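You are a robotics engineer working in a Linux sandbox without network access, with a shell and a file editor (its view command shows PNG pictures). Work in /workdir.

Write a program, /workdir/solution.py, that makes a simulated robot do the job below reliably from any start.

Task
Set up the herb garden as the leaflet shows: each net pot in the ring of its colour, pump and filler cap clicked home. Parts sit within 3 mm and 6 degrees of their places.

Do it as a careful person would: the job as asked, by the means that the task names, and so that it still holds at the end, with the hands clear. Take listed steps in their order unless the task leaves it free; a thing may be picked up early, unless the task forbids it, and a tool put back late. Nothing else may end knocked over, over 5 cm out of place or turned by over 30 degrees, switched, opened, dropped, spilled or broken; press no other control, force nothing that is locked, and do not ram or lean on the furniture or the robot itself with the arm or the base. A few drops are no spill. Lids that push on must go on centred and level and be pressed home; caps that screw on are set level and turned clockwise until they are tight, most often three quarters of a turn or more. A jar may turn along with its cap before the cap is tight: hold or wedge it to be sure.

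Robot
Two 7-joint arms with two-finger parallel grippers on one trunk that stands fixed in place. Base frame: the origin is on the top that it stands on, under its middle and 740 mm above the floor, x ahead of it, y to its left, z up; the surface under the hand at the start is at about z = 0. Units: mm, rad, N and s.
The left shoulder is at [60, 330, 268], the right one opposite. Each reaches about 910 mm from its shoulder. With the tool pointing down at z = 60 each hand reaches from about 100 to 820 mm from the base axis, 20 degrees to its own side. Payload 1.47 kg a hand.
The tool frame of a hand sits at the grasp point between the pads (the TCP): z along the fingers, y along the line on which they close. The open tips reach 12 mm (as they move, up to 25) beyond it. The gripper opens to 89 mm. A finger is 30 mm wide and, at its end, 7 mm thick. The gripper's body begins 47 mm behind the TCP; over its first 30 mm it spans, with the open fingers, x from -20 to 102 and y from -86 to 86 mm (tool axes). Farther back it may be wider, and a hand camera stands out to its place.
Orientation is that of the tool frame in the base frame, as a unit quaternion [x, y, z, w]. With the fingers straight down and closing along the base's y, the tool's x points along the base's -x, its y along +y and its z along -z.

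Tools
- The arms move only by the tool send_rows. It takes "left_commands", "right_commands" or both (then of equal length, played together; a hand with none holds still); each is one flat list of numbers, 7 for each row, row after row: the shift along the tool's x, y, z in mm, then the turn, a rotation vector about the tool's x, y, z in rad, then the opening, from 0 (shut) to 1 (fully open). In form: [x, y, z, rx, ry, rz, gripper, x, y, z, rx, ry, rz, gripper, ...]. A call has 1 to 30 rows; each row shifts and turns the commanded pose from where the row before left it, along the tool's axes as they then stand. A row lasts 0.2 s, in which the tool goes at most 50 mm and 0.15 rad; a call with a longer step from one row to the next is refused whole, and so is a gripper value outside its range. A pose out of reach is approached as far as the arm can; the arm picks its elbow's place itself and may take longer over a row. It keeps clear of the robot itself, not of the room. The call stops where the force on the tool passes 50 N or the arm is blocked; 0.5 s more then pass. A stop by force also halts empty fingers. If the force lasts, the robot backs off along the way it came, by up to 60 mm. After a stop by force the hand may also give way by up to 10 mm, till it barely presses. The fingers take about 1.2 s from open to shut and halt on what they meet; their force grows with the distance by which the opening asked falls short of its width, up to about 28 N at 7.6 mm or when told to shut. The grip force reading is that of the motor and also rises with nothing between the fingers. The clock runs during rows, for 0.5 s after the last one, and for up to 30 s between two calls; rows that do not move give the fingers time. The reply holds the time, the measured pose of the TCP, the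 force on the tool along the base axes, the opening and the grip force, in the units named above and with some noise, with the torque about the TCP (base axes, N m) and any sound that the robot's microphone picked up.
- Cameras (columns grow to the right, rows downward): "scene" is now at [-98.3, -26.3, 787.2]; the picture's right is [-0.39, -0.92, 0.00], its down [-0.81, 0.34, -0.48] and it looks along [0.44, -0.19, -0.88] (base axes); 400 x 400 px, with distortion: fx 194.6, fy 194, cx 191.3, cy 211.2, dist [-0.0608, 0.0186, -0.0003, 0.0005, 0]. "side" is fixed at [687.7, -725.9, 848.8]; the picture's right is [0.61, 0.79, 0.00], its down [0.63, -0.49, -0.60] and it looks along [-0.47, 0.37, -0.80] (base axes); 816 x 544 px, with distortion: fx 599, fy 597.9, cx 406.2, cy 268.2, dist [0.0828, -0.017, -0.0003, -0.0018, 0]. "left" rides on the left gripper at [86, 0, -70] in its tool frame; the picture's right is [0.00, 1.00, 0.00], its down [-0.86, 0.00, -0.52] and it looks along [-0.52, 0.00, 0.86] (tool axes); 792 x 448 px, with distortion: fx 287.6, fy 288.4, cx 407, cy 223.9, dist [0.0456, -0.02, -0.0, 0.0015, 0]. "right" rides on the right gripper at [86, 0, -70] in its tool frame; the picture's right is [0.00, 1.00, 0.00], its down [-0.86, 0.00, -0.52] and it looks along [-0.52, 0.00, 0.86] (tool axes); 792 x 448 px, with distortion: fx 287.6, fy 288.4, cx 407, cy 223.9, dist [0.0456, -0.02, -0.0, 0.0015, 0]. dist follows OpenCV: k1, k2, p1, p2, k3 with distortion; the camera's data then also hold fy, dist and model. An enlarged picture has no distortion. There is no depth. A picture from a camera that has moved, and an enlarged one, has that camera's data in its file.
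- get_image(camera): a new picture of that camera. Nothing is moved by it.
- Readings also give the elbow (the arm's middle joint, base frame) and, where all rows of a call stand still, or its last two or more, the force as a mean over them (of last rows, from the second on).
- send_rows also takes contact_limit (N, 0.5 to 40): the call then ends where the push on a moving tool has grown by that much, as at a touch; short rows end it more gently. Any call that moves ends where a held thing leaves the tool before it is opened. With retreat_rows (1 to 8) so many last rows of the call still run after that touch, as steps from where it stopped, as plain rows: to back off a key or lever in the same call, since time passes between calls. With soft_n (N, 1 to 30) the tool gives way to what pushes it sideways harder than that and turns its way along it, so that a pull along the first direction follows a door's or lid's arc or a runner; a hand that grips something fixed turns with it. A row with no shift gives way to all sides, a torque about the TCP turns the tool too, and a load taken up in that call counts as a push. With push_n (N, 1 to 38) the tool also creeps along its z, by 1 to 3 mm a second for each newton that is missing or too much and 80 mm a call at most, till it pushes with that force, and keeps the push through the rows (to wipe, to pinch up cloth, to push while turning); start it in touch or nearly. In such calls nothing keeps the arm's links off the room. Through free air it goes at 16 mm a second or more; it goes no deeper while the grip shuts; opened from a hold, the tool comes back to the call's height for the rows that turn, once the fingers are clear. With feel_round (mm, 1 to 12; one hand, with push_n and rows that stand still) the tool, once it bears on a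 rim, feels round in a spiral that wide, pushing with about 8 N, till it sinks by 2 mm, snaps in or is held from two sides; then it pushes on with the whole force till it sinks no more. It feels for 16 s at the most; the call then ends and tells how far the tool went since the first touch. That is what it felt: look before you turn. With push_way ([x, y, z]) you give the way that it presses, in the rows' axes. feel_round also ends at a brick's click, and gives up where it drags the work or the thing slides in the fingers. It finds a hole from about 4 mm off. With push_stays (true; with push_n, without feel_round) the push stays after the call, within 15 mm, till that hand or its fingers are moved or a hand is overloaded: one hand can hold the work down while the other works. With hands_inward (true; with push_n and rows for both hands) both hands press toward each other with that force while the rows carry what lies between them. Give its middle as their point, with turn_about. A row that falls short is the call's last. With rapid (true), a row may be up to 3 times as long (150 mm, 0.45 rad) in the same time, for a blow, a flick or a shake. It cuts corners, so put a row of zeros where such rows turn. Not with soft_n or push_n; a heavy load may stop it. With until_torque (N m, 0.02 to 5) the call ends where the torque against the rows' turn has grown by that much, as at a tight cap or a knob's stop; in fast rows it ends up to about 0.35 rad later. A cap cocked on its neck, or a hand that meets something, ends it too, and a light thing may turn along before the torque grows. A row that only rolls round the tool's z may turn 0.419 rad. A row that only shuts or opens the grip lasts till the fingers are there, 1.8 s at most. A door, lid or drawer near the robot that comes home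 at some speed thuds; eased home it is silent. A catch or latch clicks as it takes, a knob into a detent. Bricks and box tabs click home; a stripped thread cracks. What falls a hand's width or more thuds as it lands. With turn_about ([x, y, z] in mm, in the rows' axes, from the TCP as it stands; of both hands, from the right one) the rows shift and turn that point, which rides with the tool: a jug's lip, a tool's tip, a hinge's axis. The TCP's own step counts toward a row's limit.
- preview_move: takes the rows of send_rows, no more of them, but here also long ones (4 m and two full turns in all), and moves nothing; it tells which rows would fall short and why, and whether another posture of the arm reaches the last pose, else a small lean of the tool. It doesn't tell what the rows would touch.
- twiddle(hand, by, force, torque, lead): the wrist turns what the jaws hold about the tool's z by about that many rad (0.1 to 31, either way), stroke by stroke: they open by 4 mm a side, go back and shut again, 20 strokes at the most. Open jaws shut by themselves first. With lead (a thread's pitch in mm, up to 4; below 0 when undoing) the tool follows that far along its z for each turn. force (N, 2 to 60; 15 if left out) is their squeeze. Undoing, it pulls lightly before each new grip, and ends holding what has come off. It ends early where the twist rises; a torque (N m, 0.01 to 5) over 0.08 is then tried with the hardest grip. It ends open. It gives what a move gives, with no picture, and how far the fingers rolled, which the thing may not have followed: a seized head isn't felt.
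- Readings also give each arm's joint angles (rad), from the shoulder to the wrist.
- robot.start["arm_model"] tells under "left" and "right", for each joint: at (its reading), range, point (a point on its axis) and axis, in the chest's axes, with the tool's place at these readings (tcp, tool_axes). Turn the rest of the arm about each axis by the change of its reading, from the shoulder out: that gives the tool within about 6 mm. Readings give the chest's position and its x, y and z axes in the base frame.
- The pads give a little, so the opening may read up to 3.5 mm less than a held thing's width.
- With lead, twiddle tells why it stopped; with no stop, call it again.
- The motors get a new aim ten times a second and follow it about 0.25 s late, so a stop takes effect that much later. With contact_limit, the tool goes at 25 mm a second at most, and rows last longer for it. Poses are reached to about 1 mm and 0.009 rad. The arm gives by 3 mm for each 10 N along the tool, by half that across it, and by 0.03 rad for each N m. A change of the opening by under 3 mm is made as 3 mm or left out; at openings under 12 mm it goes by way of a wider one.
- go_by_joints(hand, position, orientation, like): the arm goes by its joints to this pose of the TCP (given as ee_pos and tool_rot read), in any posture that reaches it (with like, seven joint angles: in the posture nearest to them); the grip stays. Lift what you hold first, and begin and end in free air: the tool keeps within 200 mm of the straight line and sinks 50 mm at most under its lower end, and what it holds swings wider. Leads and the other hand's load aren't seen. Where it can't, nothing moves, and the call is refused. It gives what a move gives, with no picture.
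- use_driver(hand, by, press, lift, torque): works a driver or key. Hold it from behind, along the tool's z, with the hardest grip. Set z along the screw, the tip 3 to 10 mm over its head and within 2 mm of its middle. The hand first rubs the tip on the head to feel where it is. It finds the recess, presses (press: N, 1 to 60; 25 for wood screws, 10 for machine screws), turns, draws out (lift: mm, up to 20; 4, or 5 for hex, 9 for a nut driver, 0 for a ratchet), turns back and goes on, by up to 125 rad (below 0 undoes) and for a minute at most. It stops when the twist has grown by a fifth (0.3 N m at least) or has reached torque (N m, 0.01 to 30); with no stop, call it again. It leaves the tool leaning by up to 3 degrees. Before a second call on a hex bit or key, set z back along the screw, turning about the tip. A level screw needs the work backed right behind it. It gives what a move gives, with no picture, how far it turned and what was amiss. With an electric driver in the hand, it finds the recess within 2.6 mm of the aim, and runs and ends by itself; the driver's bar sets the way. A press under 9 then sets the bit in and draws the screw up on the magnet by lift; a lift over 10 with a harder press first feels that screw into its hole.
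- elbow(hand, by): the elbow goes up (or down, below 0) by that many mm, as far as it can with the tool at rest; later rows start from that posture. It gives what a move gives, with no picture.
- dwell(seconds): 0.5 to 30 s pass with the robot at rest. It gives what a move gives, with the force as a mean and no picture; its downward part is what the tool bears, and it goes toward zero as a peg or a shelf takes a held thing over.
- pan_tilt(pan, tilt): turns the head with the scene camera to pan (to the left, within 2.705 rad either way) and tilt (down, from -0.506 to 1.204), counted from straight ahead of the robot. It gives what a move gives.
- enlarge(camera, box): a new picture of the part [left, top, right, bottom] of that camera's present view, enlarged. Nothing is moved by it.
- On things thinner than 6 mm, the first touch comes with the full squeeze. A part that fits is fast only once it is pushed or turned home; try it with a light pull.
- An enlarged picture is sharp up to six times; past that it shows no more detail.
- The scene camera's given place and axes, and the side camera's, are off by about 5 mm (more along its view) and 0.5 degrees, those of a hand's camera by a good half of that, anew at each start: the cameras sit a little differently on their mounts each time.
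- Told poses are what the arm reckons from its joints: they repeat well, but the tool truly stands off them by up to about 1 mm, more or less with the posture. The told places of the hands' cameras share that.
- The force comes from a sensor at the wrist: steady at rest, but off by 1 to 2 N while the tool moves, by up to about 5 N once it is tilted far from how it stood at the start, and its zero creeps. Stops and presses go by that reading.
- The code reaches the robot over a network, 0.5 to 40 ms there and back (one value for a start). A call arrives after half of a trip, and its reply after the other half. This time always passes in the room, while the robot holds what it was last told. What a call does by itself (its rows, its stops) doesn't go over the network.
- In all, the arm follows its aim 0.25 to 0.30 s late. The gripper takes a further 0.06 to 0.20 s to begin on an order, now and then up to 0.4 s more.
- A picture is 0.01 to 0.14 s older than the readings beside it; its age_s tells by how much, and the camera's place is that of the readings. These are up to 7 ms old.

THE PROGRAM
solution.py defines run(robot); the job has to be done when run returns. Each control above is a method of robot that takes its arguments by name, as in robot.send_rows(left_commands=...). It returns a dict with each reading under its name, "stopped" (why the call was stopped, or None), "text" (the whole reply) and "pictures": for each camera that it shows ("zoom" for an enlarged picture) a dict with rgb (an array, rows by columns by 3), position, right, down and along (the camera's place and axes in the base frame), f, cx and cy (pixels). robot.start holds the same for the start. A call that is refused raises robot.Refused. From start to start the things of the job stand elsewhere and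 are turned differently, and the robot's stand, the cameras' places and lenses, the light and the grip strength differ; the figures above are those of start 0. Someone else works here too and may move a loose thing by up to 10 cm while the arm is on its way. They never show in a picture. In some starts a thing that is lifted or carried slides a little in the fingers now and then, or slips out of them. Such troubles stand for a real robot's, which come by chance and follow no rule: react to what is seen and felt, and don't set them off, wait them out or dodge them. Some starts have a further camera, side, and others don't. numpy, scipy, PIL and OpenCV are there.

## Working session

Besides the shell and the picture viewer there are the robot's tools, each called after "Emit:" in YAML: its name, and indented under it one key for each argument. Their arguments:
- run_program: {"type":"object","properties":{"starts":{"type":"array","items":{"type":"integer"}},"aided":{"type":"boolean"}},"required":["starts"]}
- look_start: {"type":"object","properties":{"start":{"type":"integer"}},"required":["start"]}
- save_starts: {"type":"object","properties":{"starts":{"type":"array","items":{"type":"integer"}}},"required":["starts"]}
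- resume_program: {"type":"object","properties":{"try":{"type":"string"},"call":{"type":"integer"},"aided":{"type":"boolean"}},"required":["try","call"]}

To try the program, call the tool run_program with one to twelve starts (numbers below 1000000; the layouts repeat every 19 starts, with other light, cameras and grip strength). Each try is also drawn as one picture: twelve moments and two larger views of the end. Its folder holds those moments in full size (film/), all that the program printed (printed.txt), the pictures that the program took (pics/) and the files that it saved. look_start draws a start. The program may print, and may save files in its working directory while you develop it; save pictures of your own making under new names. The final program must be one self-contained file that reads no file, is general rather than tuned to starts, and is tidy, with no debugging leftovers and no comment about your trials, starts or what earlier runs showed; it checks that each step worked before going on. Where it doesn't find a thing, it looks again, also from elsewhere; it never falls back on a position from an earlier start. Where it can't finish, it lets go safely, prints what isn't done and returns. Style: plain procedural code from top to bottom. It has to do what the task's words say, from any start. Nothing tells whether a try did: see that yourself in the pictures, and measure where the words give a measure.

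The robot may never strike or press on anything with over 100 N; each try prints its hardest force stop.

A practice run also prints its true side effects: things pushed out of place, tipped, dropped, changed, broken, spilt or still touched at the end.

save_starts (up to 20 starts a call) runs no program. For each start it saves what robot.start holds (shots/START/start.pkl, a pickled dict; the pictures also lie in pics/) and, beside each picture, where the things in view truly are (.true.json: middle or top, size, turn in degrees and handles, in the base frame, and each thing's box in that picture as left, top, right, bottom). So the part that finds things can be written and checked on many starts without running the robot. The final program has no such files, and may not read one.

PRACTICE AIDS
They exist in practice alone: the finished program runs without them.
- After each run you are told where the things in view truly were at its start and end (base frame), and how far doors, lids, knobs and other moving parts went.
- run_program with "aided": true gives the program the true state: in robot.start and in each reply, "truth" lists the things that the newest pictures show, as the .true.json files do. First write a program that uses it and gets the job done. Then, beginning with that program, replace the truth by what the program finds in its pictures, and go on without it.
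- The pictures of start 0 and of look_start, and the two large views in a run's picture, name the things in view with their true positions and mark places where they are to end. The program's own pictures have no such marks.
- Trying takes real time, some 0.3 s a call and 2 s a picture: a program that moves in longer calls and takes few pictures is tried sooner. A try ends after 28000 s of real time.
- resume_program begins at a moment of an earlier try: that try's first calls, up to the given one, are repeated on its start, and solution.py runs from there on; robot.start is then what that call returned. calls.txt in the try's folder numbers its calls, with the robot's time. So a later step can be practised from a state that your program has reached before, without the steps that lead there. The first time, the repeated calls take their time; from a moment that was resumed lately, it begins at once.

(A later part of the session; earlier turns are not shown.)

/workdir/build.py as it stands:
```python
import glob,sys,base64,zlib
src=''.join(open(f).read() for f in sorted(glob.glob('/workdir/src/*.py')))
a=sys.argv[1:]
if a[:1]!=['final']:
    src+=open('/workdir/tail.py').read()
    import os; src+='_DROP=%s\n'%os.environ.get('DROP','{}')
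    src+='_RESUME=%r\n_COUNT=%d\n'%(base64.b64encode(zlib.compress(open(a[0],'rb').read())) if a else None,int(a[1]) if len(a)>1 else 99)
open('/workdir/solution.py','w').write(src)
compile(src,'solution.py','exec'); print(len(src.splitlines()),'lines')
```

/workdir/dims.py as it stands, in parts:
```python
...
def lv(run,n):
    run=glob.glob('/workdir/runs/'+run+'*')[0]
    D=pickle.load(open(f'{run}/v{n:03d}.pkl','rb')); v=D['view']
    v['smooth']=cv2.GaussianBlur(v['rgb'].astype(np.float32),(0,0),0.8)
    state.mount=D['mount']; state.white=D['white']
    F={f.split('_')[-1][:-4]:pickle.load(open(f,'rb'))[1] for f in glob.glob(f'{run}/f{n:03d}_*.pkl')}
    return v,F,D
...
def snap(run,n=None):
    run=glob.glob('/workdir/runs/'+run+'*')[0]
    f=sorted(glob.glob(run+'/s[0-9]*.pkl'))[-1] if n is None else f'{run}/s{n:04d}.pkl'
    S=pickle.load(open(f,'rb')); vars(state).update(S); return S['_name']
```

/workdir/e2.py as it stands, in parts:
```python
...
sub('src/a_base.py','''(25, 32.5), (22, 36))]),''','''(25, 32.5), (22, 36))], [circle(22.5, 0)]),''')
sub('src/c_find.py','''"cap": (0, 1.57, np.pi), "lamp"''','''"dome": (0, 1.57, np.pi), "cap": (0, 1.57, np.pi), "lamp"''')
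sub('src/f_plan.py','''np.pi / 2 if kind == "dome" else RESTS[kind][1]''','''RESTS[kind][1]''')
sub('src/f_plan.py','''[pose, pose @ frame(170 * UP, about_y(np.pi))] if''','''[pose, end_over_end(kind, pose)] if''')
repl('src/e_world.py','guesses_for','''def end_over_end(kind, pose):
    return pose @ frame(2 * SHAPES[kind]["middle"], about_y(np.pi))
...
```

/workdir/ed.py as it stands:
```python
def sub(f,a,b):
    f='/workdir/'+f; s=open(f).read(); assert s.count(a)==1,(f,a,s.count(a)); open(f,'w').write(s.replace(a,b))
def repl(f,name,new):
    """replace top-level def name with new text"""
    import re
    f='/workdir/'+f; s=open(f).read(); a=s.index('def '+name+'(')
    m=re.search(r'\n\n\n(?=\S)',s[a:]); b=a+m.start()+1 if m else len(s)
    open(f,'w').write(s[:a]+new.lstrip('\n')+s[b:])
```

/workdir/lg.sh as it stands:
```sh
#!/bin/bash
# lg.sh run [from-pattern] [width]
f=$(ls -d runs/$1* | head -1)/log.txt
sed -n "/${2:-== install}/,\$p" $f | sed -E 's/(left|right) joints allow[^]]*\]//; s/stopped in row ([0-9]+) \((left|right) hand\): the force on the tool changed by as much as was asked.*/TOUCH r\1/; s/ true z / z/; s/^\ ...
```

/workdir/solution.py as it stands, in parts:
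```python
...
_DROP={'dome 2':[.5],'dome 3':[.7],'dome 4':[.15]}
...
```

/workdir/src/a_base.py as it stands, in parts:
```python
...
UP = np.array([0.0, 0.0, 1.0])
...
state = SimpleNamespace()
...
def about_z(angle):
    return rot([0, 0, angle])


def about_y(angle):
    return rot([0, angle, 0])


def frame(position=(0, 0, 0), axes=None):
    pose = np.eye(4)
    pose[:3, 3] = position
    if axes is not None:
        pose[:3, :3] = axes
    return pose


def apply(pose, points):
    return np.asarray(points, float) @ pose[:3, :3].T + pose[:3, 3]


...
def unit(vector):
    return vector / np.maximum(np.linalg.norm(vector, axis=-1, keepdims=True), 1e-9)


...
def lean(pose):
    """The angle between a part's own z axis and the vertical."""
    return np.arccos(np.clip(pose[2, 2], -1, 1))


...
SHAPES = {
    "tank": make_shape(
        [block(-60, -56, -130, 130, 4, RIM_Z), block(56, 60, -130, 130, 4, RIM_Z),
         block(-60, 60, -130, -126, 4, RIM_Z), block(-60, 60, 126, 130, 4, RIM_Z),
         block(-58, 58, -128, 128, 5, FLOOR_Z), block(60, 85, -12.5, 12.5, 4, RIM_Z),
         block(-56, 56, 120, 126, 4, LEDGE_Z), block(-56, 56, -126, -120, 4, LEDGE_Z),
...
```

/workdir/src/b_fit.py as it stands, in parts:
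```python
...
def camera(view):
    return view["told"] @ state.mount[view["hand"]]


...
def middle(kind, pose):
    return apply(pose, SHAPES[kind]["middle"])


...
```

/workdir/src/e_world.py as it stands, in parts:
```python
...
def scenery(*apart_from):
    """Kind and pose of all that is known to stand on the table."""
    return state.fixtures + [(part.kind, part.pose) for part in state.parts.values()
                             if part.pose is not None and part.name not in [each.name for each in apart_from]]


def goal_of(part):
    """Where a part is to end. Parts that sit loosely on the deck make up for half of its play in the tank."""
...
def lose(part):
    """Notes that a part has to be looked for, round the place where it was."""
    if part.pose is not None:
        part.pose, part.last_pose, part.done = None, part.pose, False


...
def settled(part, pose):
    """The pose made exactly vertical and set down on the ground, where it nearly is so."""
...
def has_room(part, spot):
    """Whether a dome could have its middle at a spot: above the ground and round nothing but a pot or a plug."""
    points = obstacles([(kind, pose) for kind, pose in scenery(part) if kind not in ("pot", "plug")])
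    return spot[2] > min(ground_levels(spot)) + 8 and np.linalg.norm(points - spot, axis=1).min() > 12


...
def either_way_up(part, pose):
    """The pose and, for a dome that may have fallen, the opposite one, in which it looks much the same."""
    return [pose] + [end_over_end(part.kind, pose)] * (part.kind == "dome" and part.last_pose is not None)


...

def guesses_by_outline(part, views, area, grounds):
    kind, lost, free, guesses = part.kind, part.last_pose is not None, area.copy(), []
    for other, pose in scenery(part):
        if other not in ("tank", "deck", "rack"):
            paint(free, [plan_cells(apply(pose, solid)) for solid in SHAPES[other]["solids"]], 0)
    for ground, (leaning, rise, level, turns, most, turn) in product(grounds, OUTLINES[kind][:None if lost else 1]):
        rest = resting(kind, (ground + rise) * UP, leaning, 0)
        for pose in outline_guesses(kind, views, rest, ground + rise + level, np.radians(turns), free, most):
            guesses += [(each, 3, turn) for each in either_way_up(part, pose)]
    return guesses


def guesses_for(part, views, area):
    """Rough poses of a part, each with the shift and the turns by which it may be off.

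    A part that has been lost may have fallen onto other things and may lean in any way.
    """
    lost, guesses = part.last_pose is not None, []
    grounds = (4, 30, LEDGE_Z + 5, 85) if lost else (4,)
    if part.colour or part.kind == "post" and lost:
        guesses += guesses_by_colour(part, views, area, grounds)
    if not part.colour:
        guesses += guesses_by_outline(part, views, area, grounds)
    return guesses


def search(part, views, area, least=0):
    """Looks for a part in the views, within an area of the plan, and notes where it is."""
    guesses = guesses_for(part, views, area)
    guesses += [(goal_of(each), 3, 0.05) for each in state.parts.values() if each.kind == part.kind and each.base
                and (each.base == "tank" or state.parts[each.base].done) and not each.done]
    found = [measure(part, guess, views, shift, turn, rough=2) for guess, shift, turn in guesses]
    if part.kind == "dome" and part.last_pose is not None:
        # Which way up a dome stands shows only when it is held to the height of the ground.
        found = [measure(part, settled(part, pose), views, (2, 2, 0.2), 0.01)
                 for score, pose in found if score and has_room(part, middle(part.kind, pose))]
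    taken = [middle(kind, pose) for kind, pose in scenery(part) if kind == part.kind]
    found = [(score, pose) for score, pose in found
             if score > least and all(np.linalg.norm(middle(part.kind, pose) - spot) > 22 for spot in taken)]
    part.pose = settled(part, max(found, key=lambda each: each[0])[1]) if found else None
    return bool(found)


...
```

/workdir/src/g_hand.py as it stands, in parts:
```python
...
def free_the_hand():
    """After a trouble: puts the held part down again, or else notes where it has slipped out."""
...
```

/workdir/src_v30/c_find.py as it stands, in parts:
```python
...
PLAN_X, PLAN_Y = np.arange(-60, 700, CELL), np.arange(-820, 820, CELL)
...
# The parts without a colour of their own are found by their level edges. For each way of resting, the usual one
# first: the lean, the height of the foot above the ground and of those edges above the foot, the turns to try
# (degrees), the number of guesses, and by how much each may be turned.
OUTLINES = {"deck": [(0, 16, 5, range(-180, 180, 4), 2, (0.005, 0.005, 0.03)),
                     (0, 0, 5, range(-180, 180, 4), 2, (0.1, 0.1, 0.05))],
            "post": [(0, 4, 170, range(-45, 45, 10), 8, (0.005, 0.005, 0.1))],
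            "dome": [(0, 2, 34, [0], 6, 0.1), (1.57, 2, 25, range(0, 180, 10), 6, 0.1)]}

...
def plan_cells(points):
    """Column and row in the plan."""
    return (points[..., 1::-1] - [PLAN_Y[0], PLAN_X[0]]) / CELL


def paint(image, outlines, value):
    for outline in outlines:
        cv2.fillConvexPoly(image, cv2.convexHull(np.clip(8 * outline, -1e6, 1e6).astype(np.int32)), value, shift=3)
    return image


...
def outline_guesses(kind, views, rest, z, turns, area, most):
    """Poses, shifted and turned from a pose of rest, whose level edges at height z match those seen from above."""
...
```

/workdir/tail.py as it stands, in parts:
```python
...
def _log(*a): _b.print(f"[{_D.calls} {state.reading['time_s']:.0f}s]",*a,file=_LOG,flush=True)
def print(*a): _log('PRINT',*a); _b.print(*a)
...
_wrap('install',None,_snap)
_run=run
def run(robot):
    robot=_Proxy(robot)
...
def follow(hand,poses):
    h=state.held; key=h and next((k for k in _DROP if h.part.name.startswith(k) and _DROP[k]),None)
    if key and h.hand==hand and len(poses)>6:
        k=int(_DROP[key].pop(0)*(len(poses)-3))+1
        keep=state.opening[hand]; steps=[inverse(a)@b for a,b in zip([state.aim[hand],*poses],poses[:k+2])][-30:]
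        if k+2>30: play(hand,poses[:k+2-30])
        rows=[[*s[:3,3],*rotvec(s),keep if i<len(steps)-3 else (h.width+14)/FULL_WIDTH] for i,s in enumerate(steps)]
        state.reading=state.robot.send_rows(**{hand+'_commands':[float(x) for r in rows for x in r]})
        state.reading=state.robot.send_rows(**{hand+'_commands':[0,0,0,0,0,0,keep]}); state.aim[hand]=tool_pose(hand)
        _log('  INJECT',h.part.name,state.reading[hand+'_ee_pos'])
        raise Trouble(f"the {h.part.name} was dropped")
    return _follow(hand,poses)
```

View /workdir/pics/a.png

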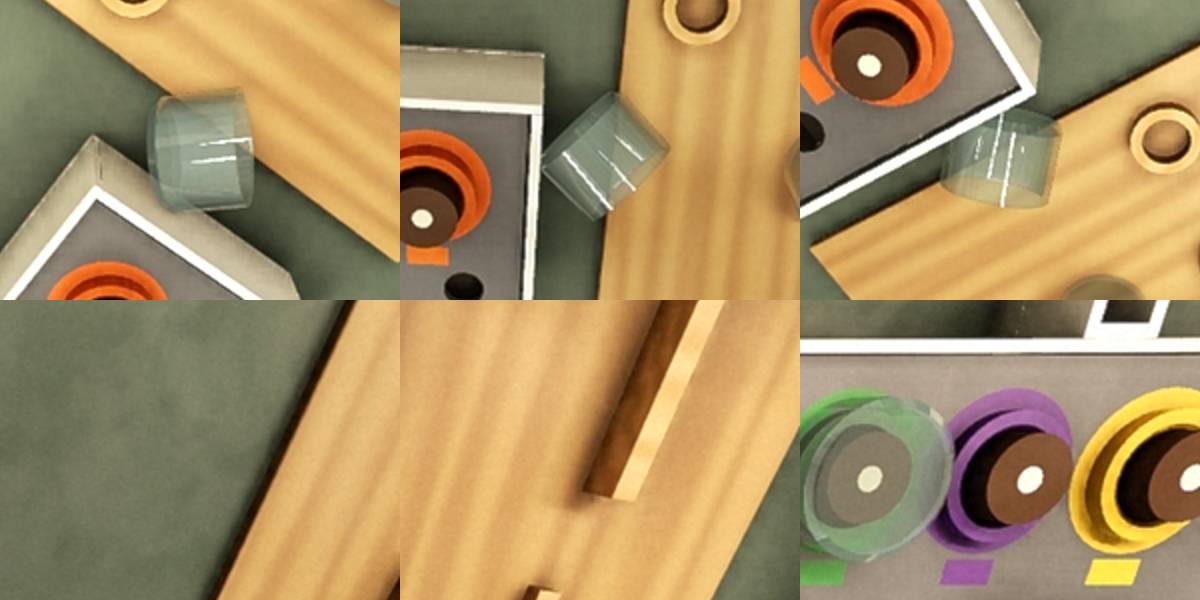

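```bash
cd /workdir; python - <<'E'
from ed import sub,repl
f='src/e_world.py'
repl(f,'guesses_by_outline','''def guesses_by_outline(part, views, area, grounds):
    kind, lost, free, guesses = part.kind, part.last_pose is not None, area.copy(), []
    for other, pose in scenery(part):
        if other not in ("tank", "deck", "rack") + ("pot", "plug") * lost:
            paint(free, [plan_cells(apply(pose, solid)) for solid in SHAPES[other]["solids"]], 0)
    for ground, (rise, level, turns, most, turn) in product(grounds, OUTLINES[kind][:None if lost else 1]):
        guesses += [(pose, 3, turn) for pose in outline_guesses(
            kind, views, frame((ground + rise) * UP), ground + rise + level, np.radians(turns), free, most)]
    return guesses
''')
sub(f,'''def guesses_for(''','''def fallen_domes(part, views, guesses):
    """Merits and poses of a dome that may lean in any way at the places of the guesses.

    Which way up it is shows only when it is held to the height of the ground.
    """
    spots, found = [], []
    for spot in (middle("dome", guess) for guess, _, _ in guesses):
        if has_room(part, spot) and all(np.linalg.norm(spot - other) > 15 for other in spots):
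            spots.append(spot)
    for spot in spots:
        poses = [frame(spot, about_z(turn) @ about_y(leaning)) @ frame(-SHAPES["dome"]["middle"])
                 for leaning, count in ((0, 1), (0.5, 6), (1, 11), (1.5, 13))
                 for turn in np.arange(count) * 2 * np.pi / count]
        score, best = max((measure(part, pose, views, 4, 0.17, rough=2) for pose in poses), key=lambda each: each[0])
        for pose in either_way_up(part, best) if score else ():
            pose = settled(part, measure(part, pose, views, 2, 0.05, rough=2)[1])
            found.append(measure(part, pose, views, (2, 2, 0.2), 0.01))
    return [(score, pose) for score, pose in found if has_room(part, middle("dome", pose))]


def guesses_for(''')
repl(f,'search','''def search(part, views, area, least=0):
    """Looks for a part in the views, within an area of the plan, and notes where it is."""
    guesses = guesses_for(part, views, area)
    guesses += [(goal_of(each), 3, 0.05) for each in state.parts.values() if each.kind == part.kind and each.base
                and (each.base == "tank" or state.parts[each.base].done) and not each.done]
    if part.kind == "dome" and part.last_pose is not None:
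        found = fallen_domes(part, views, guesses)
    else:
        found = [measure(part, guess, views, shift, turn, rough=2) for guess, shift, turn in guesses]
    taken = [middle(kind, pose) for kind, pose in scenery(part) if kind == part.kind]
    found = [(score, pose) for score, pose in found
             if score > least and all(np.linalg.norm(middle(part.kind, pose) - spot) > 22 for spot in taken)]
    part.pose = settled(part, max(found, key=lambda each: each[0])[1]) if found else None
    return bool(found)
''')
f='src/c_find.py'
sub(f,'''# first: the lean, the height of the foot above the ground and of those edges above the foot, the turns to try
# (degrees), the number of guesses, and by how much each may be turned.
OUTLINES = {"deck": [(0, 16, 5, range(-180, 180, 4), 2, (0.005, 0.005, 0.03)),
                     (0, 0, 5, range(-180, 180, 4), 2, (0.1, 0.1, 0.05))],
            "post": [(0, 4, 170, range(-45, 45, 10), 8, (0.005, 0.005, 0.1))],
            "dome": [(0, 2, 34, [0], 6, 0.1), (1.57, 2, 25, range(0, 180, 10), 6, 0.1)]}''','''# first: the height of the foot above the ground and of those edges above the foot, the turns to try (degrees), the
# number of guesses, and by how much each may be turned.
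OUTLINES = {"deck": [(16, 5, range(-180, 180, 4), 2, (0.005, 0.005, 0.03)),
                     (0, 5, range(-180, 180, 4), 2, (0.1, 0.1, 0.05))],
            "post": [(4, 170, range(-45, 45, 10), 8, (0.005, 0.005, 0.1))],
            "dome": [(2, 34, [0], 6, 0.1), (8, 34, [0], 12, 0.1)]}''')
E
cat > t19b.py <<'E'
exec(open('dims.py').read())
import sys
run,sn,name=sys.argv[1],int(sys.argv[2]),sys.argv[3]; ns=[int(x) for x in sys.argv[4:]]
snap(run,sn); 
V=[lv(run,n) for n in ns]; D=V[0][2]; V=[v[0] for v in V]
part=state.parts[name]; spot=np.mean([camera(v)[:3,3]+400*camera(v)[:3,:3]@unit(np.array([0,-0.2,1])) for v in V],0); print(spot)
part.pose=frame(spot); lose(part)
area = state.table * (np.hypot(PLAN_X[:, None] - spot[0], PLAN_Y - spot[1]) < 220)
_m=measure; R=[]
def measure(*a,**k):
    r=_m(*a,**k); R.append((a[3],r)); return r
t=time.time(); search(part,V,area); print(time.time()-t,len(R))
if part.kind=='dome': R=[r for r in R if r[0]==(2,2,0.2)]
for sh,(s,p) in sorted(R,key=lambda r:-r[1][0])[:6]: print(round(s,2),middle(part.kind,p).round(1),'lean %.2f'%lean(p))
if part.pose is not None: print('chosen',middle(part.kind,part.pose).round(1),lean(part.pose))
E
python build.py; python t19b.py 033_start8 465 "dome 2" 85 86 87 & python t19b.py 032_start8 465 "dome 2" 85 86 87; wait
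```

```text
1880 lines
[ 383.37144754 -314.63723317   35.36271926]
172.11598777770996 1141
1.73 [ 312.4 -336.9   28. ] lean 3.02
1.72 [ 312.5 -336.9   28. ] lean 3.02
1.63 [ 311.6 -336.4   29.1] lean 0.13
1.61 [ 311.7 -336.4   29.4] lean 0.14
1.56 [ 516.9 -416.7   19. ] lean 1.47
1.53 [ 256.2 -390.2  115.7] lean 2.13
chosen [ 312.4 -336.9   28.6] 3.0186480601985375
[ 382.39361301 -313.78775388   35.58214263]
172.25363969802856 1137
1.71 [ 329.6 -338.4   28.5] lean 1.82
1.58 [ 330.6 -339.3   35.5] lean 1.38
1.54 [ 255.6 -385.8  114.9] lean 2.12
1.52 [421.6 -90.1  91.2] lean 2.17
1.5 [ 484.4 -369.7   16.6] lean 1.47
1.5 [ 359.3 -266.6  106.6] lean 1.81
chosen [ 329.6 -338.4   27.8] 1.8223784343980318
```

```bash
cd /workdir; DROP="{'dome 2':[.5],'dome 3':[.7],'dome 4':[.15]}" python build.py runs/032_start8/s0465.pkl 4
```

```text
1880 lines
```

Emit:
resume_program:
  try: "032_start8"
  call: 465
  aided: true

```text
start 8: the program ran to its end; ended at 1094 s after 248 calls; force stops 0; side effects: none; picture: runs/034_start8/film.png
truly, at the start (base frame, mm): red level float middle [494.0, -480.0, 43.0], turned -74.0 degrees; planting deck middle [240.0, 155.0, 32.0], turned -99.0 degrees; green net pot middle [240.0, -546.0, 30.0], turned -21.0 degrees; seed plug middle [404.0, -409.0, 35.0], turned -176.0 degrees; clear dome middle [320.0, -376.0, 26.0], turned -90.0 degrees; purple net pot middle [240.0, -376.0, 30.0], turned -90.0 degrees; seed plug middle [395.0, -452.0, 35.0], turned -90.0 degrees; clear dome middle [320.0, -452.0, 26.0], turned -90.0 degrees; yellow net pot middle [80.0, -601.0, 22.0], turned -151.0 degrees; seed plug middle [395.0, -528.0, 35.0], turned -90.0 degrees; clear dome middle [320.0, -528.0, 26.0],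 turned -90.0 degrees; orange net pot middle [152.0, -458.0, 22.0], turned 63.0 degrees; seed plug middle [496.0, -613.0, 35.0], turned 166.0 degrees; clear dome middle [322.0, -614.0, 26.0], turned 96.0 degrees; lamp post middle [417.0, 26.0, 93.0], turned -99.0 degrees; grow lamp middle [502.0, 200.0, 14.0], turned -125.0 degrees
truly, at the end (base frame, mm): red level float middle [276.0, -80.0, 43.0], turned -59.0 degrees; planting deck middle [308.0, -179.0, 68.0], turned -90.0 degrees; green net pot middle [325.0, -96.0, 49.0], turned 3.0 degrees; seed plug middle [326.0, -96.0, 57.0], turned -45.0 degrees; clear dome middle [325.0, -96.0, 79.0], turned -106.0 degrees; purple net pot middle [326.0, -152.0, 49.0], turned 13.0 degrees; seed plug middle [326.0, -152.0, 57.0], turned -43.0 degrees; clear dome middle [325.0, -208.0, 79.0], turned -47.0 degrees; yellow net pot middle [325.0, -207.0, 49.0], turned -16.0 degrees; seed plug middle [325.0, -264.0, 57.0], turned -58.0 degrees; clear dome middle [325.0, -152.0, 79.0], turned -63.0 degrees; orange net pot middle [325.0, -263.0, 49.0], turned -172.0 degrees; seed plug middle [326.0, -208.0, 57.0], turned -145.0 degrees; clear dome middle [325.0, -263.0, 79.0], turned -155.0 degrees; lamp post middle [417.0, 26.0, 93.0], turned -99.0 degrees; grow lamp middle [502.0, 200.0, 14.0], turned -125.0 degrees
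the dome 2 was dropped
the dome 3 was dropped
the dome 4 was dropped
```

```bash
cd /workdir; ./lg.sh 034_start8 | grep -v " m0.00 " | cut -c1-190 | head -90
```

```text
465 == install dome 2
467 plan dome 2 [319.9, -528.7, 8.0] yaw 0.0 lean 0.0 -> right w 50 pitch 0.00 polar [327.14, -0.65, 44.02, -0.16, 0.0, 0.0] rest None 0.8s
470 v84 dome 2 e0.88 m1.88 [319.9, -528.3, 8.0] yaw 133.5 lean 0.3 | err [-0.1, -0.4, -0.0] z[8.0, 44.0] tilt 0
473 jaws 46.0 -> 49.1 17.8
477 rows {} pos [381.9, -311.9, 169.6] F [0.1, 0.1, 0.0] w 64.0 |  heard: thud
478 INJECT dome 2 [382.1, -312.1, 169.6]
478 !! travel the dome 2 was dropped
478 PRINT the dome 2 was dropped
488 search dome 2 [313.2, -402.3, 44.0] yaw -0.0 lean 180.0 74.2s
497 search dome 2 [313.3, -402.3, 44.0] yaw -180.0 lean 180.0 49.3s
499 plan dome 2 [313.3, -402.3, 44.0] yaw -180.0 lean 180.0 -> right w 50 pitch 2.65 polar [268.6, -0.31, 49.41, -1.03, 0.42, 0.25] rest [451.8, -297.9, 25.0] yaw -174.2 lean 90.0 1.5s
502 v91 dome 2 e0.80 m1.80 [313.4, -402.0, 43.8] yaw -76.7 lean 179.7 | err [0.4, 0.0, -0.2] z[8.0, 44.0] tilt 180
502 v91 dome 2 e0.67 m1.67 [312.9, -400.0, 8.6] yaw 103.3 lean 1.4 | err [-0.2, 2.4, 0.6] z[8.0, 44.0] tilt 180
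505 jaws 46.0 -> 49.7 17.8
510 v92 in hand e0.78 d [-0.6  0.1 -0.3] [ 1. -2. -0.] | err [-0.0, -1.1, -1.4] z[27.0, 85.0] tilt 90
512 lower off [ 0.07  0.04 -1.84] F [-0.5, -1.3, 1.8] 
517 plan dome 2 [451.8, -297.9, 25.0] yaw -174.8 lean 90.1 -> right w 50 pitch 1.10 polar [393.43, 0.14, 44.6, 1.53, -0.47, 0.02] rest [150.0, -610.0, 0.0] yaw 180.0 lean 0.0 1.3s
520 v93 dome 2 e0.84 m1.84 [451.7, -297.2, 24.5] yaw -84.3 lean 89.8 | err [-0.1, -0.3, 0.6] z[-5.0, 54.0] tilt 90
520 v93 dome 2 e0.63 m1.63 [448.5, -265.8, 24.3] yaw 95.8 lean 90.1 | err [0.3, -4.7, 0.2] z[-5.0, 54.0] tilt 90
523 jaws 46.0 -> 48.3 18.5
526 joints right [288.5, -1.3, 54.0, 1.3] [-0.187, -0.717, -1.934, 2.714, 0.408, 0.771, -2.396]
527 v94 in hand e0.85 d [-0.4  0.1  0.1] [ 5. -1.  4.] | err [-1.1, -0.8, -0.1] z[30.0, 67.0] tilt 1
529 lower off [ 0.38 -0.64 -0.8 ] F [0.0, -0.3, 0.5] 
534 UNTWIST right [-1.012, -0.513, 0.005, 2.084, -0.002, 1.574, -1.009] 
536 plan dome 2 [150.4, -610.7, 0.0] yaw 179.8 lean 0.0 -> right w 50 pitch 0.00 polar [294.91, -1.26, 36.02, 0.01, 0.0, -0.0] rest None 0.6s
539 v95 dome 2 e0.84 m1.84 [151.1, -610.2, -0.0] yaw 108.6 lean 0.3 | err [0.1, -0.3, -0.0] z[0.0, 36.0] tilt 0
539 v95 dome 2 e0.60 m1.60 [151.1, -610.2, 31.9] yaw -71.4 lean 179.8 | err [0.1, -0.2, -4.1] z[0.0, 36.0] tilt 0
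542 jaws 46.0 -> 49.7 15.8
547 v96 in hand e0.73 d [-0.  -0.6 -0.9] [-0. -6.  1.] | err [0.8, -0.7, 1.1] z[107.0, 143.0] tilt 0
547 v96 tank e0.90 m1.90 [307.4, -180.1, 0.2] yaw -0.1 lean 0.0 
547 v96 deck e0.70 m1.70 [308.0, -179.6, 56.6] yaw -0.1 lean 0.0 | err [0.0, -0.6, -0.2] z[56.0, 79.0] tilt 0
551 lower off [ 0.08 -0.33 -0.15] F [0.0, 0.1, 0.8] 
554 v97 tank e0.92 m1.92 [307.3, -179.8, 0.0] yaw -0.1 lean 0.0 
554 v97 deck e0.69 m1.69 [308.1, -179.3, 56.3] yaw -0.1 lean 0.0 | err [0.1, -0.3, -0.4] z[56.0, 79.0] tilt 0
554 v97 dome 2 e0.69 m1.69 [325.8, -152.2, 61.2] yaw -0.1 lean 0.4 | err [0.7, -0.1, 0.2] z[61.0, 97.0] tilt 0
554 v97 dome 2 e0.73 m1.73 [325.8, -152.3, 61.0] yaw -122.4 lean 0.5 | err [0.7, -0.2, 0.0] z[61.0, 97.0] tilt 0
554 seated dome 2 True [-0.1 -0.5 -0.1] lean 0.4
554 == install dome 3
556 plan dome 3 [319.9, -452.6, 8.0] yaw 0.0 lean 0.0 -> right w 50 pitch 0.00 polar [287.39, -0.44, 44.02, -0.02, -0.0, -0.0] rest None 0.8s
559 v98 dome 3 e0.88 m1.88 [319.4, -455.5, 8.2] yaw 153.6 lean 0.3 | err [0.5, -0.5, 0.2] z[8.0, 44.0] tilt 0
562 jaws 46.0 -> 49.7 17.9
567 INJECT dome 3 [344.5, -263.3, 170.1]
567 !! travel the dome 3 was dropped
567 PRINT the dome 3 was dropped
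577 search dome 3 [355.2, -380.0, 47.6] yaw 0.1 lean 168.7 67.5s
586 search dome 3 [355.3, -379.8, 47.6] yaw -58.0 lean 168.7 47.9s
588 plan dome 3 [355.3, -379.8, 47.6] yaw -58.0 lean 168.7 -> right w 50 pitch 2.40 polar [313.43, -0.16, 52.72, 0.17, -0.09, 0.54] rest [447.2, -262.2, 25.0] yaw 9.1 lean 90.0 2.3s
591 v105 dome 3 e0.81 m1.81 [353.9, -379.8, 47.1] yaw 0.8 lean 169.0 | err [-1.7, 0.3, -0.6] z[6.0, 54.0] tilt 169
591 v105 dome 3 e0.66 m1.66 [358.3, -379.4, 12.2] yaw -179.2 lean 14.4 | err [-5.2, 0.5, -0.4] z[6.0, 54.0] tilt 169
594 jaws 46.0 -> 49.7 18.2
598 v106 in hand e0.80 d [-0.1  0.  -0.7] [-6.  3.  1.] | err [0.3, -0.1, -0.9] z[25.0, 88.0] tilt 90
600 lower off [-0.18 -0.11 -1.64] F [0.4, 0.8, -0.1] 
604 plan dome 3 [447.0, -262.4, 24.9] yaw 9.6 lean 89.9 -> right w 50 pitch 0.95 polar [393.46, 0.1, 42.9, -1.52, 0.62, 0.03] rest [450.0, -250.0, 0.0] yaw -90.0 lean 0.0 0.4s
607 v107 dome 3 e0.84 m1.84 [445.2, -262.6, 24.5] yaw 99.4 lean 90.0 | err [-0.0, -0.4, -0.5] z[-8.0, 57.0] tilt 90
607 v107 dome 3 e0.70 m1.70 [450.2, -294.5, 24.4] yaw -80.9 lean 90.2 | err [-0.6, 3.2, -0.6] z[-8.0, 57.0] tilt 90
610 jaws 46.0 -> 49.1 18.6
615 v108 in hand e0.88 d [ 0.  -0.1 -0.6] [-7.  9. -1.] | err [0.5, -1.1, 0.3] z[29.0, 66.0] tilt 1
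617 lower off [ 0.48  0.04 -0.11] F [-0.3, -1.2, 1.9] 
621 plan dome 3 [450.6, -250.0, 0.0] yaw -90.2 lean 0.0 -> right w 50 pitch 0.00 polar [398.67, 0.2, 36.02, -0.96, -0.0, -0.0] rest None 2.1s
624 v109 dome 3 e0.85 m1.85 [449.7, -249.3, -0.1] yaw 136.8 lean 0.2 | err [0.8, -0.3, -0.1] z[0.0, 36.0] tilt 0
624 v109 dome 3 e0.60 m1.60 [449.8, -249.3, 32.4] yaw -43.2 lean 179.7 | err [0.8, -0.3, -3.6] z[0.0, 36.0] tilt 0
627 jaws 46.0 -> 49.1 18.3
632 v110 in hand e0.79 d [-0.  -0.3 -0.5] [ 4. -7.  1.] | err [0.0, -0.3, 0.9] z[108.0, 144.0] tilt 0
632 v110 tank e0.90 m1.90 [307.4, -180.0, -0.0] yaw -0.1 lean 0.0 
632 v110 deck e0.71 m1.71 [307.8, -179.2, 56.2] yaw -0.1 lean 0.1 | err [-0.2, -0.2, -0.5] z[56.0, 79.0] tilt 0
636 lower off [ 0.07 -0.12  0.42] F [-0.1, -0.1, 1.0] 
639 v111 tank e0.91 m1.91 [307.2, -179.9, -0.1] yaw -0.1 lean 0.0 
639 v111 deck e0.76 m1.76 [307.6, -179.1, 56.1] yaw -0.1 lean 0.0 | err [-0.4, -0.1, -0.7] z[56.0, 79.0] tilt 0
639 v111 dome 3 e0.62 m1.62 [325.4, -207.9, 61.0] yaw -0.1 lean 0.4 | err [0.3, 0.1, -0.0] z[61.0, 97.0] tilt 0
639 v111 dome 3 e0.55 m1.55 [324.0, -210.1, 59.8] yaw -112.6 lean 4.2 | err [-0.4, -0.9, -1.2] z[61.0, 97.0] tilt 0
639 seated dome 3 True [-0.1 -0.4 -0.1] lean 0.4
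639 == install dome 4
641 plan dome 4 [321.8, -614.9, 8.0] yaw 0.0 lean 0.0 -> right w 50 pitch 0.00 polar [386.89, -0.83, 44.02, 0.1, 0.0, 0.0] rest None 0.6s
644 v112 dome 4 e0.89 m1.89 [321.6, -614.7, 8.1] yaw 138.1 lean 0.3 | err [-0.3, -0.8, 0.1] z[8.0, 44.0] tilt 0
647 jaws 46.0 -> 49.1 18.5
651 rows {} pos [348.5, -565.0, 169.7] F [0.2, 0.2, -0.3] w 64.0 |  heard: thud
652 INJECT dome 4 [348.5, -564.9, 169.7]
652 !! travel the dome 4 was dropped
652 PRINT the dome 4 was dropped
662 v115 dome 4 e0.43 m1.43 [411.4, -769.2, 64.6] yaw -0.4 lean 35.2 | err [98.2, -150.8, 53.3] z[8.0, 44.0] tilt 0
662 v115 dome 4 e0.42 m1.42 [415.8, -760.6, 63.5] yaw -60.0 lean 18.7 | err [96.7, -152.6, 54.6] z[8.0, 44.0] tilt 0
662 v115 dome 4 e0.44 m1.44 [432.7, -774.9, 75.4] yaw 98.0 lean 59.0 | err [104.1, -147.9, 58.7] z[8.0, 44.0] tilt 0
662 v115 dome 4 e0.43 m1.43 [432.8, -774.8, 75.7] yaw 131.2 lean 59.4 | err [104.2, -147.8, 58.9] z[8.0, 44.0] tilt 0
662 v115 dome 4 e0.56 m1.56 [425.0, -753.1, 74.7] yaw -162.3 lean 55.4 | err [92.1, -150.1, 58.9] z[8.0, 44.0] tilt 0
662 v115 dome 4 e0.51 m1.51 [423.3, -736.3, 72.7] yaw -98.3 lean 58.6 | err [101.4, -138.7, 56.1] z[8.0, 44.0] tilt 0
662 v115 dome 4 e0.45 m1.45 [414.0, -758.4, 69.2] yaw -31.0 lean 69.0 | err [105.1, -156.0, 49.6] z[8.0, 44.0] tilt 0
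662 v115 dome 4 e0.47 m1.47 [423.9, -778.1, 80.0] yaw 113.8 lean 83.3 | err [91.5, -150.6, 56.1] z[8.0, 44.0] tilt 0
662 v115 dome 4 e0.53 m1.53 [414.7, -753.2, 74.8] yaw -50.3 lean 73.2 | err [105.5, -151.6, 54.0] z[8.0, 44.0] tilt 0
662 v115 dome 4 e0.48 m1.48 [401.2, -752.6, 78.4] yaw -31.6 lean 83.0 | err [91.7, -152.4, 54.5] z[8.0, 44.0] tilt 0
662 v115 dome 4 e0.58 m1.58 [298.3, -411.1, 81.1] yaw 164.0 lean 56.3 | err [-41.7, -203.0, 12.0] z[61.0, 97.0] tilt 0
```

```bash
cd /workdir; python - <<'E'
from ed import sub
sub('tail.py',"k=int(_DROP[key].pop(0)*(len(poses)-3))+1","fr=_DROP[key].pop(0); fr=np.random.default_rng().uniform(0.02,0.98) if fr=='r' else fr; _log('  INJECT fraction',round(fr,2)); k=int(fr*(len(poses)-3))+1")
sub('tail.py',"_run=run\n","""_install=install
def install(part):
    _D.depth+=1
    try: _install(part)
    except Hopeless as e:
        if _D.depth>1 or not _DROP or part.kind=='deck': raise
        print('HOPELESS',e); part.pose=None
        if state.held: free_the_hand()
    finally: _D.depth-=1
_run=run
""")
E
DROP="{'float':['r'],'pump':['r'],'deck':['r'],'green':['r'],'yellow':['r'],'plug 2':['r'],'plug 4':['r'],'cap':['r'],'post':['r'],'lamp':['r']}" python build.py
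```

```text
1889 lines
```

Emit:
run_program:
  starts: [8,3,17]
  aided: true

```text
start 8: the program ran to its end; ended at 1602 s after 1213 calls; force stops 0; side effects: herb bung on the floor; picture: runs/035_start8/film.png
truly, at the start (base frame, mm): red level float middle [494.0, -480.0, 43.0], turned -74.0 degrees; planting deck middle [240.0, 155.0, 32.0], turned -99.0 degrees; green net pot middle [240.0, -546.0, 30.0], turned -21.0 degrees; seed plug middle [404.0, -409.0, 35.0], turned -176.0 degrees; clear dome middle [320.0, -376.0, 26.0], turned -90.0 degrees; purple net pot middle [240.0, -376.0, 30.0], turned -90.0 degrees; seed plug middle [395.0, -452.0, 35.0], turned -90.0 degrees; clear dome middle [320.0, -452.0, 26.0], turned -90.0 degrees; yellow net pot middle [80.0, -601.0, 22.0], turned -151.0 degrees; seed plug middle [395.0, -528.0, 35.0], turned -90.0 degrees; clear dome middle [320.0, -528.0, 26.0], turned -90.0 degrees; orange net pot middle [152.0, -458.0, 22.0], turned 63.0 degrees; seed plug middle [496.0, -613.0, 35.0], turned 166.0 degrees; clear dome middle [322.0, -614.0, 26.0], turned 96.0 degrees; lamp post middle [417.0, 26.0, 93.0], turned -99.0 degrees; grow lamp middle [502.0, 200.0, 14.0], turned -125.0 degrees
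truly, at the end (base frame, mm): red level float middle [275.0, -80.0, 43.0], turned -62.0 degrees; planting deck middle [307.0, -179.0, 68.0], turned -90.0 degrees; green net pot middle [326.0, -95.0, 49.0], turned 25.0 degrees; seed plug middle [325.0, -96.0, 57.0], turned -39.0 degrees; clear dome middle [325.0, -95.0, 79.0], turned 18.0 degrees; purple net pot middle [324.0, -153.0, 49.0], turned -33.0 degrees; seed plug middle [325.0, -153.0, 57.0], turned -22.0 degrees; clear dome middle [324.0, -154.0, 79.0], turned 11.0 degrees; yellow net pot middle [325.0, -207.0, 49.0], turned -61.0 degrees; seed plug middle [326.0, -264.0, 57.0], turned -34.0 degrees; clear dome middle [325.0, -208.0, 79.0], turned 20.0 degrees; orange net pot middle [326.0, -263.0, 49.0], turned -172.0 degrees; seed plug middle [325.0, -208.0, 57.0], turned -145.0 degrees; clear dome middle [326.0, -263.0, 79.0], turned -145.0 degrees; lamp post middle [379.0, -180.0, 105.0], turned 180.0 degrees; grow lamp middle [471.0, -33.0, 19.0], turned -92.0 degrees
the float was dropped
the pump was dropped
the deck was dropped
the green pot was dropped
the yellow pot was dropped
the plug 2 was dropped
the plug 4 was dropped
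the cap was dropped
HOPELESS the cap is not to be seen
the post was dropped
the lamp cannot be put in from this grip
the lamp was dropped
no hand can get at the lamp
HOPELESS the lamp is not to be seen
Not done: cap, lamp

start 3: the program ran to its end; ended at 587 s after 403 calls; force stops 0; side effects: none; picture: runs/035_start3/film.png
truly, at the start (base frame, mm): red level float middle [385.0, -71.0, 43.0], turned -100.0 degrees; planting deck middle [201.0, 459.0, 32.0], turned -82.0 degrees; green net pot middle [190.0, -178.0, 30.0], turned -90.0 degrees; seed plug middle [353.0, 3.0, 35.0], turned 53.0 degrees; clear dome middle [246.0, -20.0, 26.0], turned -157.0 degrees; purple net pot middle [159.0, 112.0, 22.0], turned 3.0 degrees; seed plug middle [322.0, -128.0, 35.0], turned -90.0 degrees; clear dome middle [270.0, -102.0, 26.0], turned -90.0 degrees; yellow net pot middle [23.0, -235.0, 22.0], turned -37.0 degrees; seed plug middle [345.0, -178.0, 35.0], turned -90.0 degrees; clear dome middle [270.0, -178.0, 26.0], turned -90.0 degrees; orange net pot middle [75.0, -76.0, 22.0], turned 100.0 degrees; seed plug middle [257.0, -276.0, 35.0], turned 45.0 degrees; clear dome middle [423.0, -261.0, 26.0], turned 174.0 degrees; lamp post middle [407.0, 386.0, 93.0], turned -82.0 degrees; grow lamp middle [380.0, 553.0, 19.0], turned 38.0 degrees
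truly, at the end (base frame, mm): red level float middle [225.0, 271.0, 43.0], turned 92.0 degrees; planting deck middle [255.0, 178.0, 47.0], turned -90.0 degrees; green net pot middle [190.0, -178.0, 30.0], turned -90.0 degrees; seed plug middle [353.0, 3.0, 35.0], turned 53.0 degrees; clear dome middle [246.0, -20.0, 26.0], turned -157.0 degrees; purple net pot middle [159.0, 112.0, 22.0], turned 3.0 degrees; seed plug middle [322.0, -128.0, 35.0], turned -90.0 degrees; clear dome middle [270.0, -102.0, 26.0], turned -90.0 degrees; yellow net pot middle [23.0, -235.0, 22.0], turned -37.0 degrees; seed plug middle [345.0, -178.0, 35.0], turned -90.0 degrees; clear dome middle [270.0, -178.0, 26.0], turned -90.0 degrees; orange net pot middle [75.0, -76.0, 22.0], turned 100.0 degrees; seed plug middle [257.0, -276.0, 35.0], turned 45.0 degrees; clear dome middle [423.0, -261.0, 26.0], turned 174.0 degrees; lamp post middle [407.0, 386.0, 93.0], turned -82.0 degrees; grow lamp middle [380.0, 553.0, 19.0], turned 38.0 degrees
the float cannot be put in from this grip
the float was dropped
the pump was dropped
the deck was dropped
the deck is not to be seen
Not done: deck, post, yellow pot, orange pot, green pot, purple pot, plug 1, plug 2, plug 3, plug 4, cap, lamp, dome 1, dome 2, dome 3, dome 4

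start 17: the program ran to its end; ended at 1574 s after 1109 calls; force stops 0; side effects: none; picture: runs/035_start17/film.png
truly, at the start (base frame, mm): red level float middle [303.0, -41.0, 43.0], turned 89.0 degrees; planting deck middle [221.0, 475.0, 32.0], turned -90.0 degrees; green net pot middle [119.0, -167.0, 22.0], turned -12.0 degrees; seed plug middle [345.0, -26.0, 35.0], turned -90.0 degrees; clear dome middle [280.0, -100.0, 26.0], turned -16.0 degrees; purple net pot middle [150.0, 243.0, 22.0], turned -102.0 degrees; seed plug middle [371.0, -94.0, 35.0], turned 163.0 degrees; clear dome middle [438.0, -205.0, 26.0], turned 0.0 degrees; yellow net pot middle [163.0, -244.0, 30.0], turned 38.0 degrees; seed plug middle [361.0, -149.0, 35.0], turned 19.0 degrees; clear dome middle [280.0, -189.0, 26.0], turned -1.0 degrees; orange net pot middle [123.0, -84.0, 17.0], turned -118.0 degrees; seed plug middle [404.0, -276.0, 35.0], turned 19.0 degrees; clear dome middle [270.0, -254.0, 26.0], turned -90.0 degrees; lamp post middle [417.0, 376.0, 93.0], turned -90.0 degrees; grow lamp middle [414.0, 503.0, 27.0], turned -141.0 degrees
truly, at the end (base frame, mm): red level float middle [225.0, 268.0, 43.0], turned -150.0 degrees; planting deck middle [255.0, 168.0, 68.0], turned -90.0 degrees; green net pot middle [272.0, 252.0, 49.0], turned -54.0 degrees; seed plug middle [273.0, 141.0, 57.0], turned -80.0 degrees; clear dome middle [273.0, 141.0, 79.0], turned 9.0 degrees; purple net pot middle [272.0, 196.0, 49.0], turned -161.0 degrees; seed plug middle [336.0, 114.0, 13.0], turned -175.0 degrees; clear dome middle [274.0, 84.0, 79.0], turned 30.0 degrees; yellow net pot middle [274.0, 141.0, 49.0], turned 78.0 degrees;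 seed plug middle [271.0, 252.0, 57.0], turned 82.0 degrees; clear dome middle [270.0, 252.0, 79.0], turned 42.0 degrees; orange net pot middle [274.0, 85.0, 49.0], turned -170.0 degrees; seed plug middle [274.0, 85.0, 57.0], turned 62.0 degrees; clear dome middle [272.0, 195.0, 79.0], turned -29.0 degrees; lamp post middle [328.0, 169.0, 105.0], turned -90.0 degrees; grow lamp middle [295.0, 169.0, 184.0], turned -90.0 degrees
the float was dropped
the pump was dropped
the deck was dropped
the green pot was dropped
the yellow pot was dropped
the plug 2 was dropped
no hand can get at the plug 2
no hand can get at the plug 2
no hand can get at the plug 2
no hand can get at the plug 2
no hand can get at the plug 2
no hand can get at the plug 2
no hand can get at the plug 2
no hand can get at the plug 2
no hand can get at the plug 2
no hand can get at the plug 2
no hand can get at the plug 2
HOPELESS the plug 2 could not be fitted
the plug 4 was dropped
the cap was dropped
HOPELESS the cap is not to be seen
the post was dropped
the lamp was dropped
Not done: plug 2, cap
```

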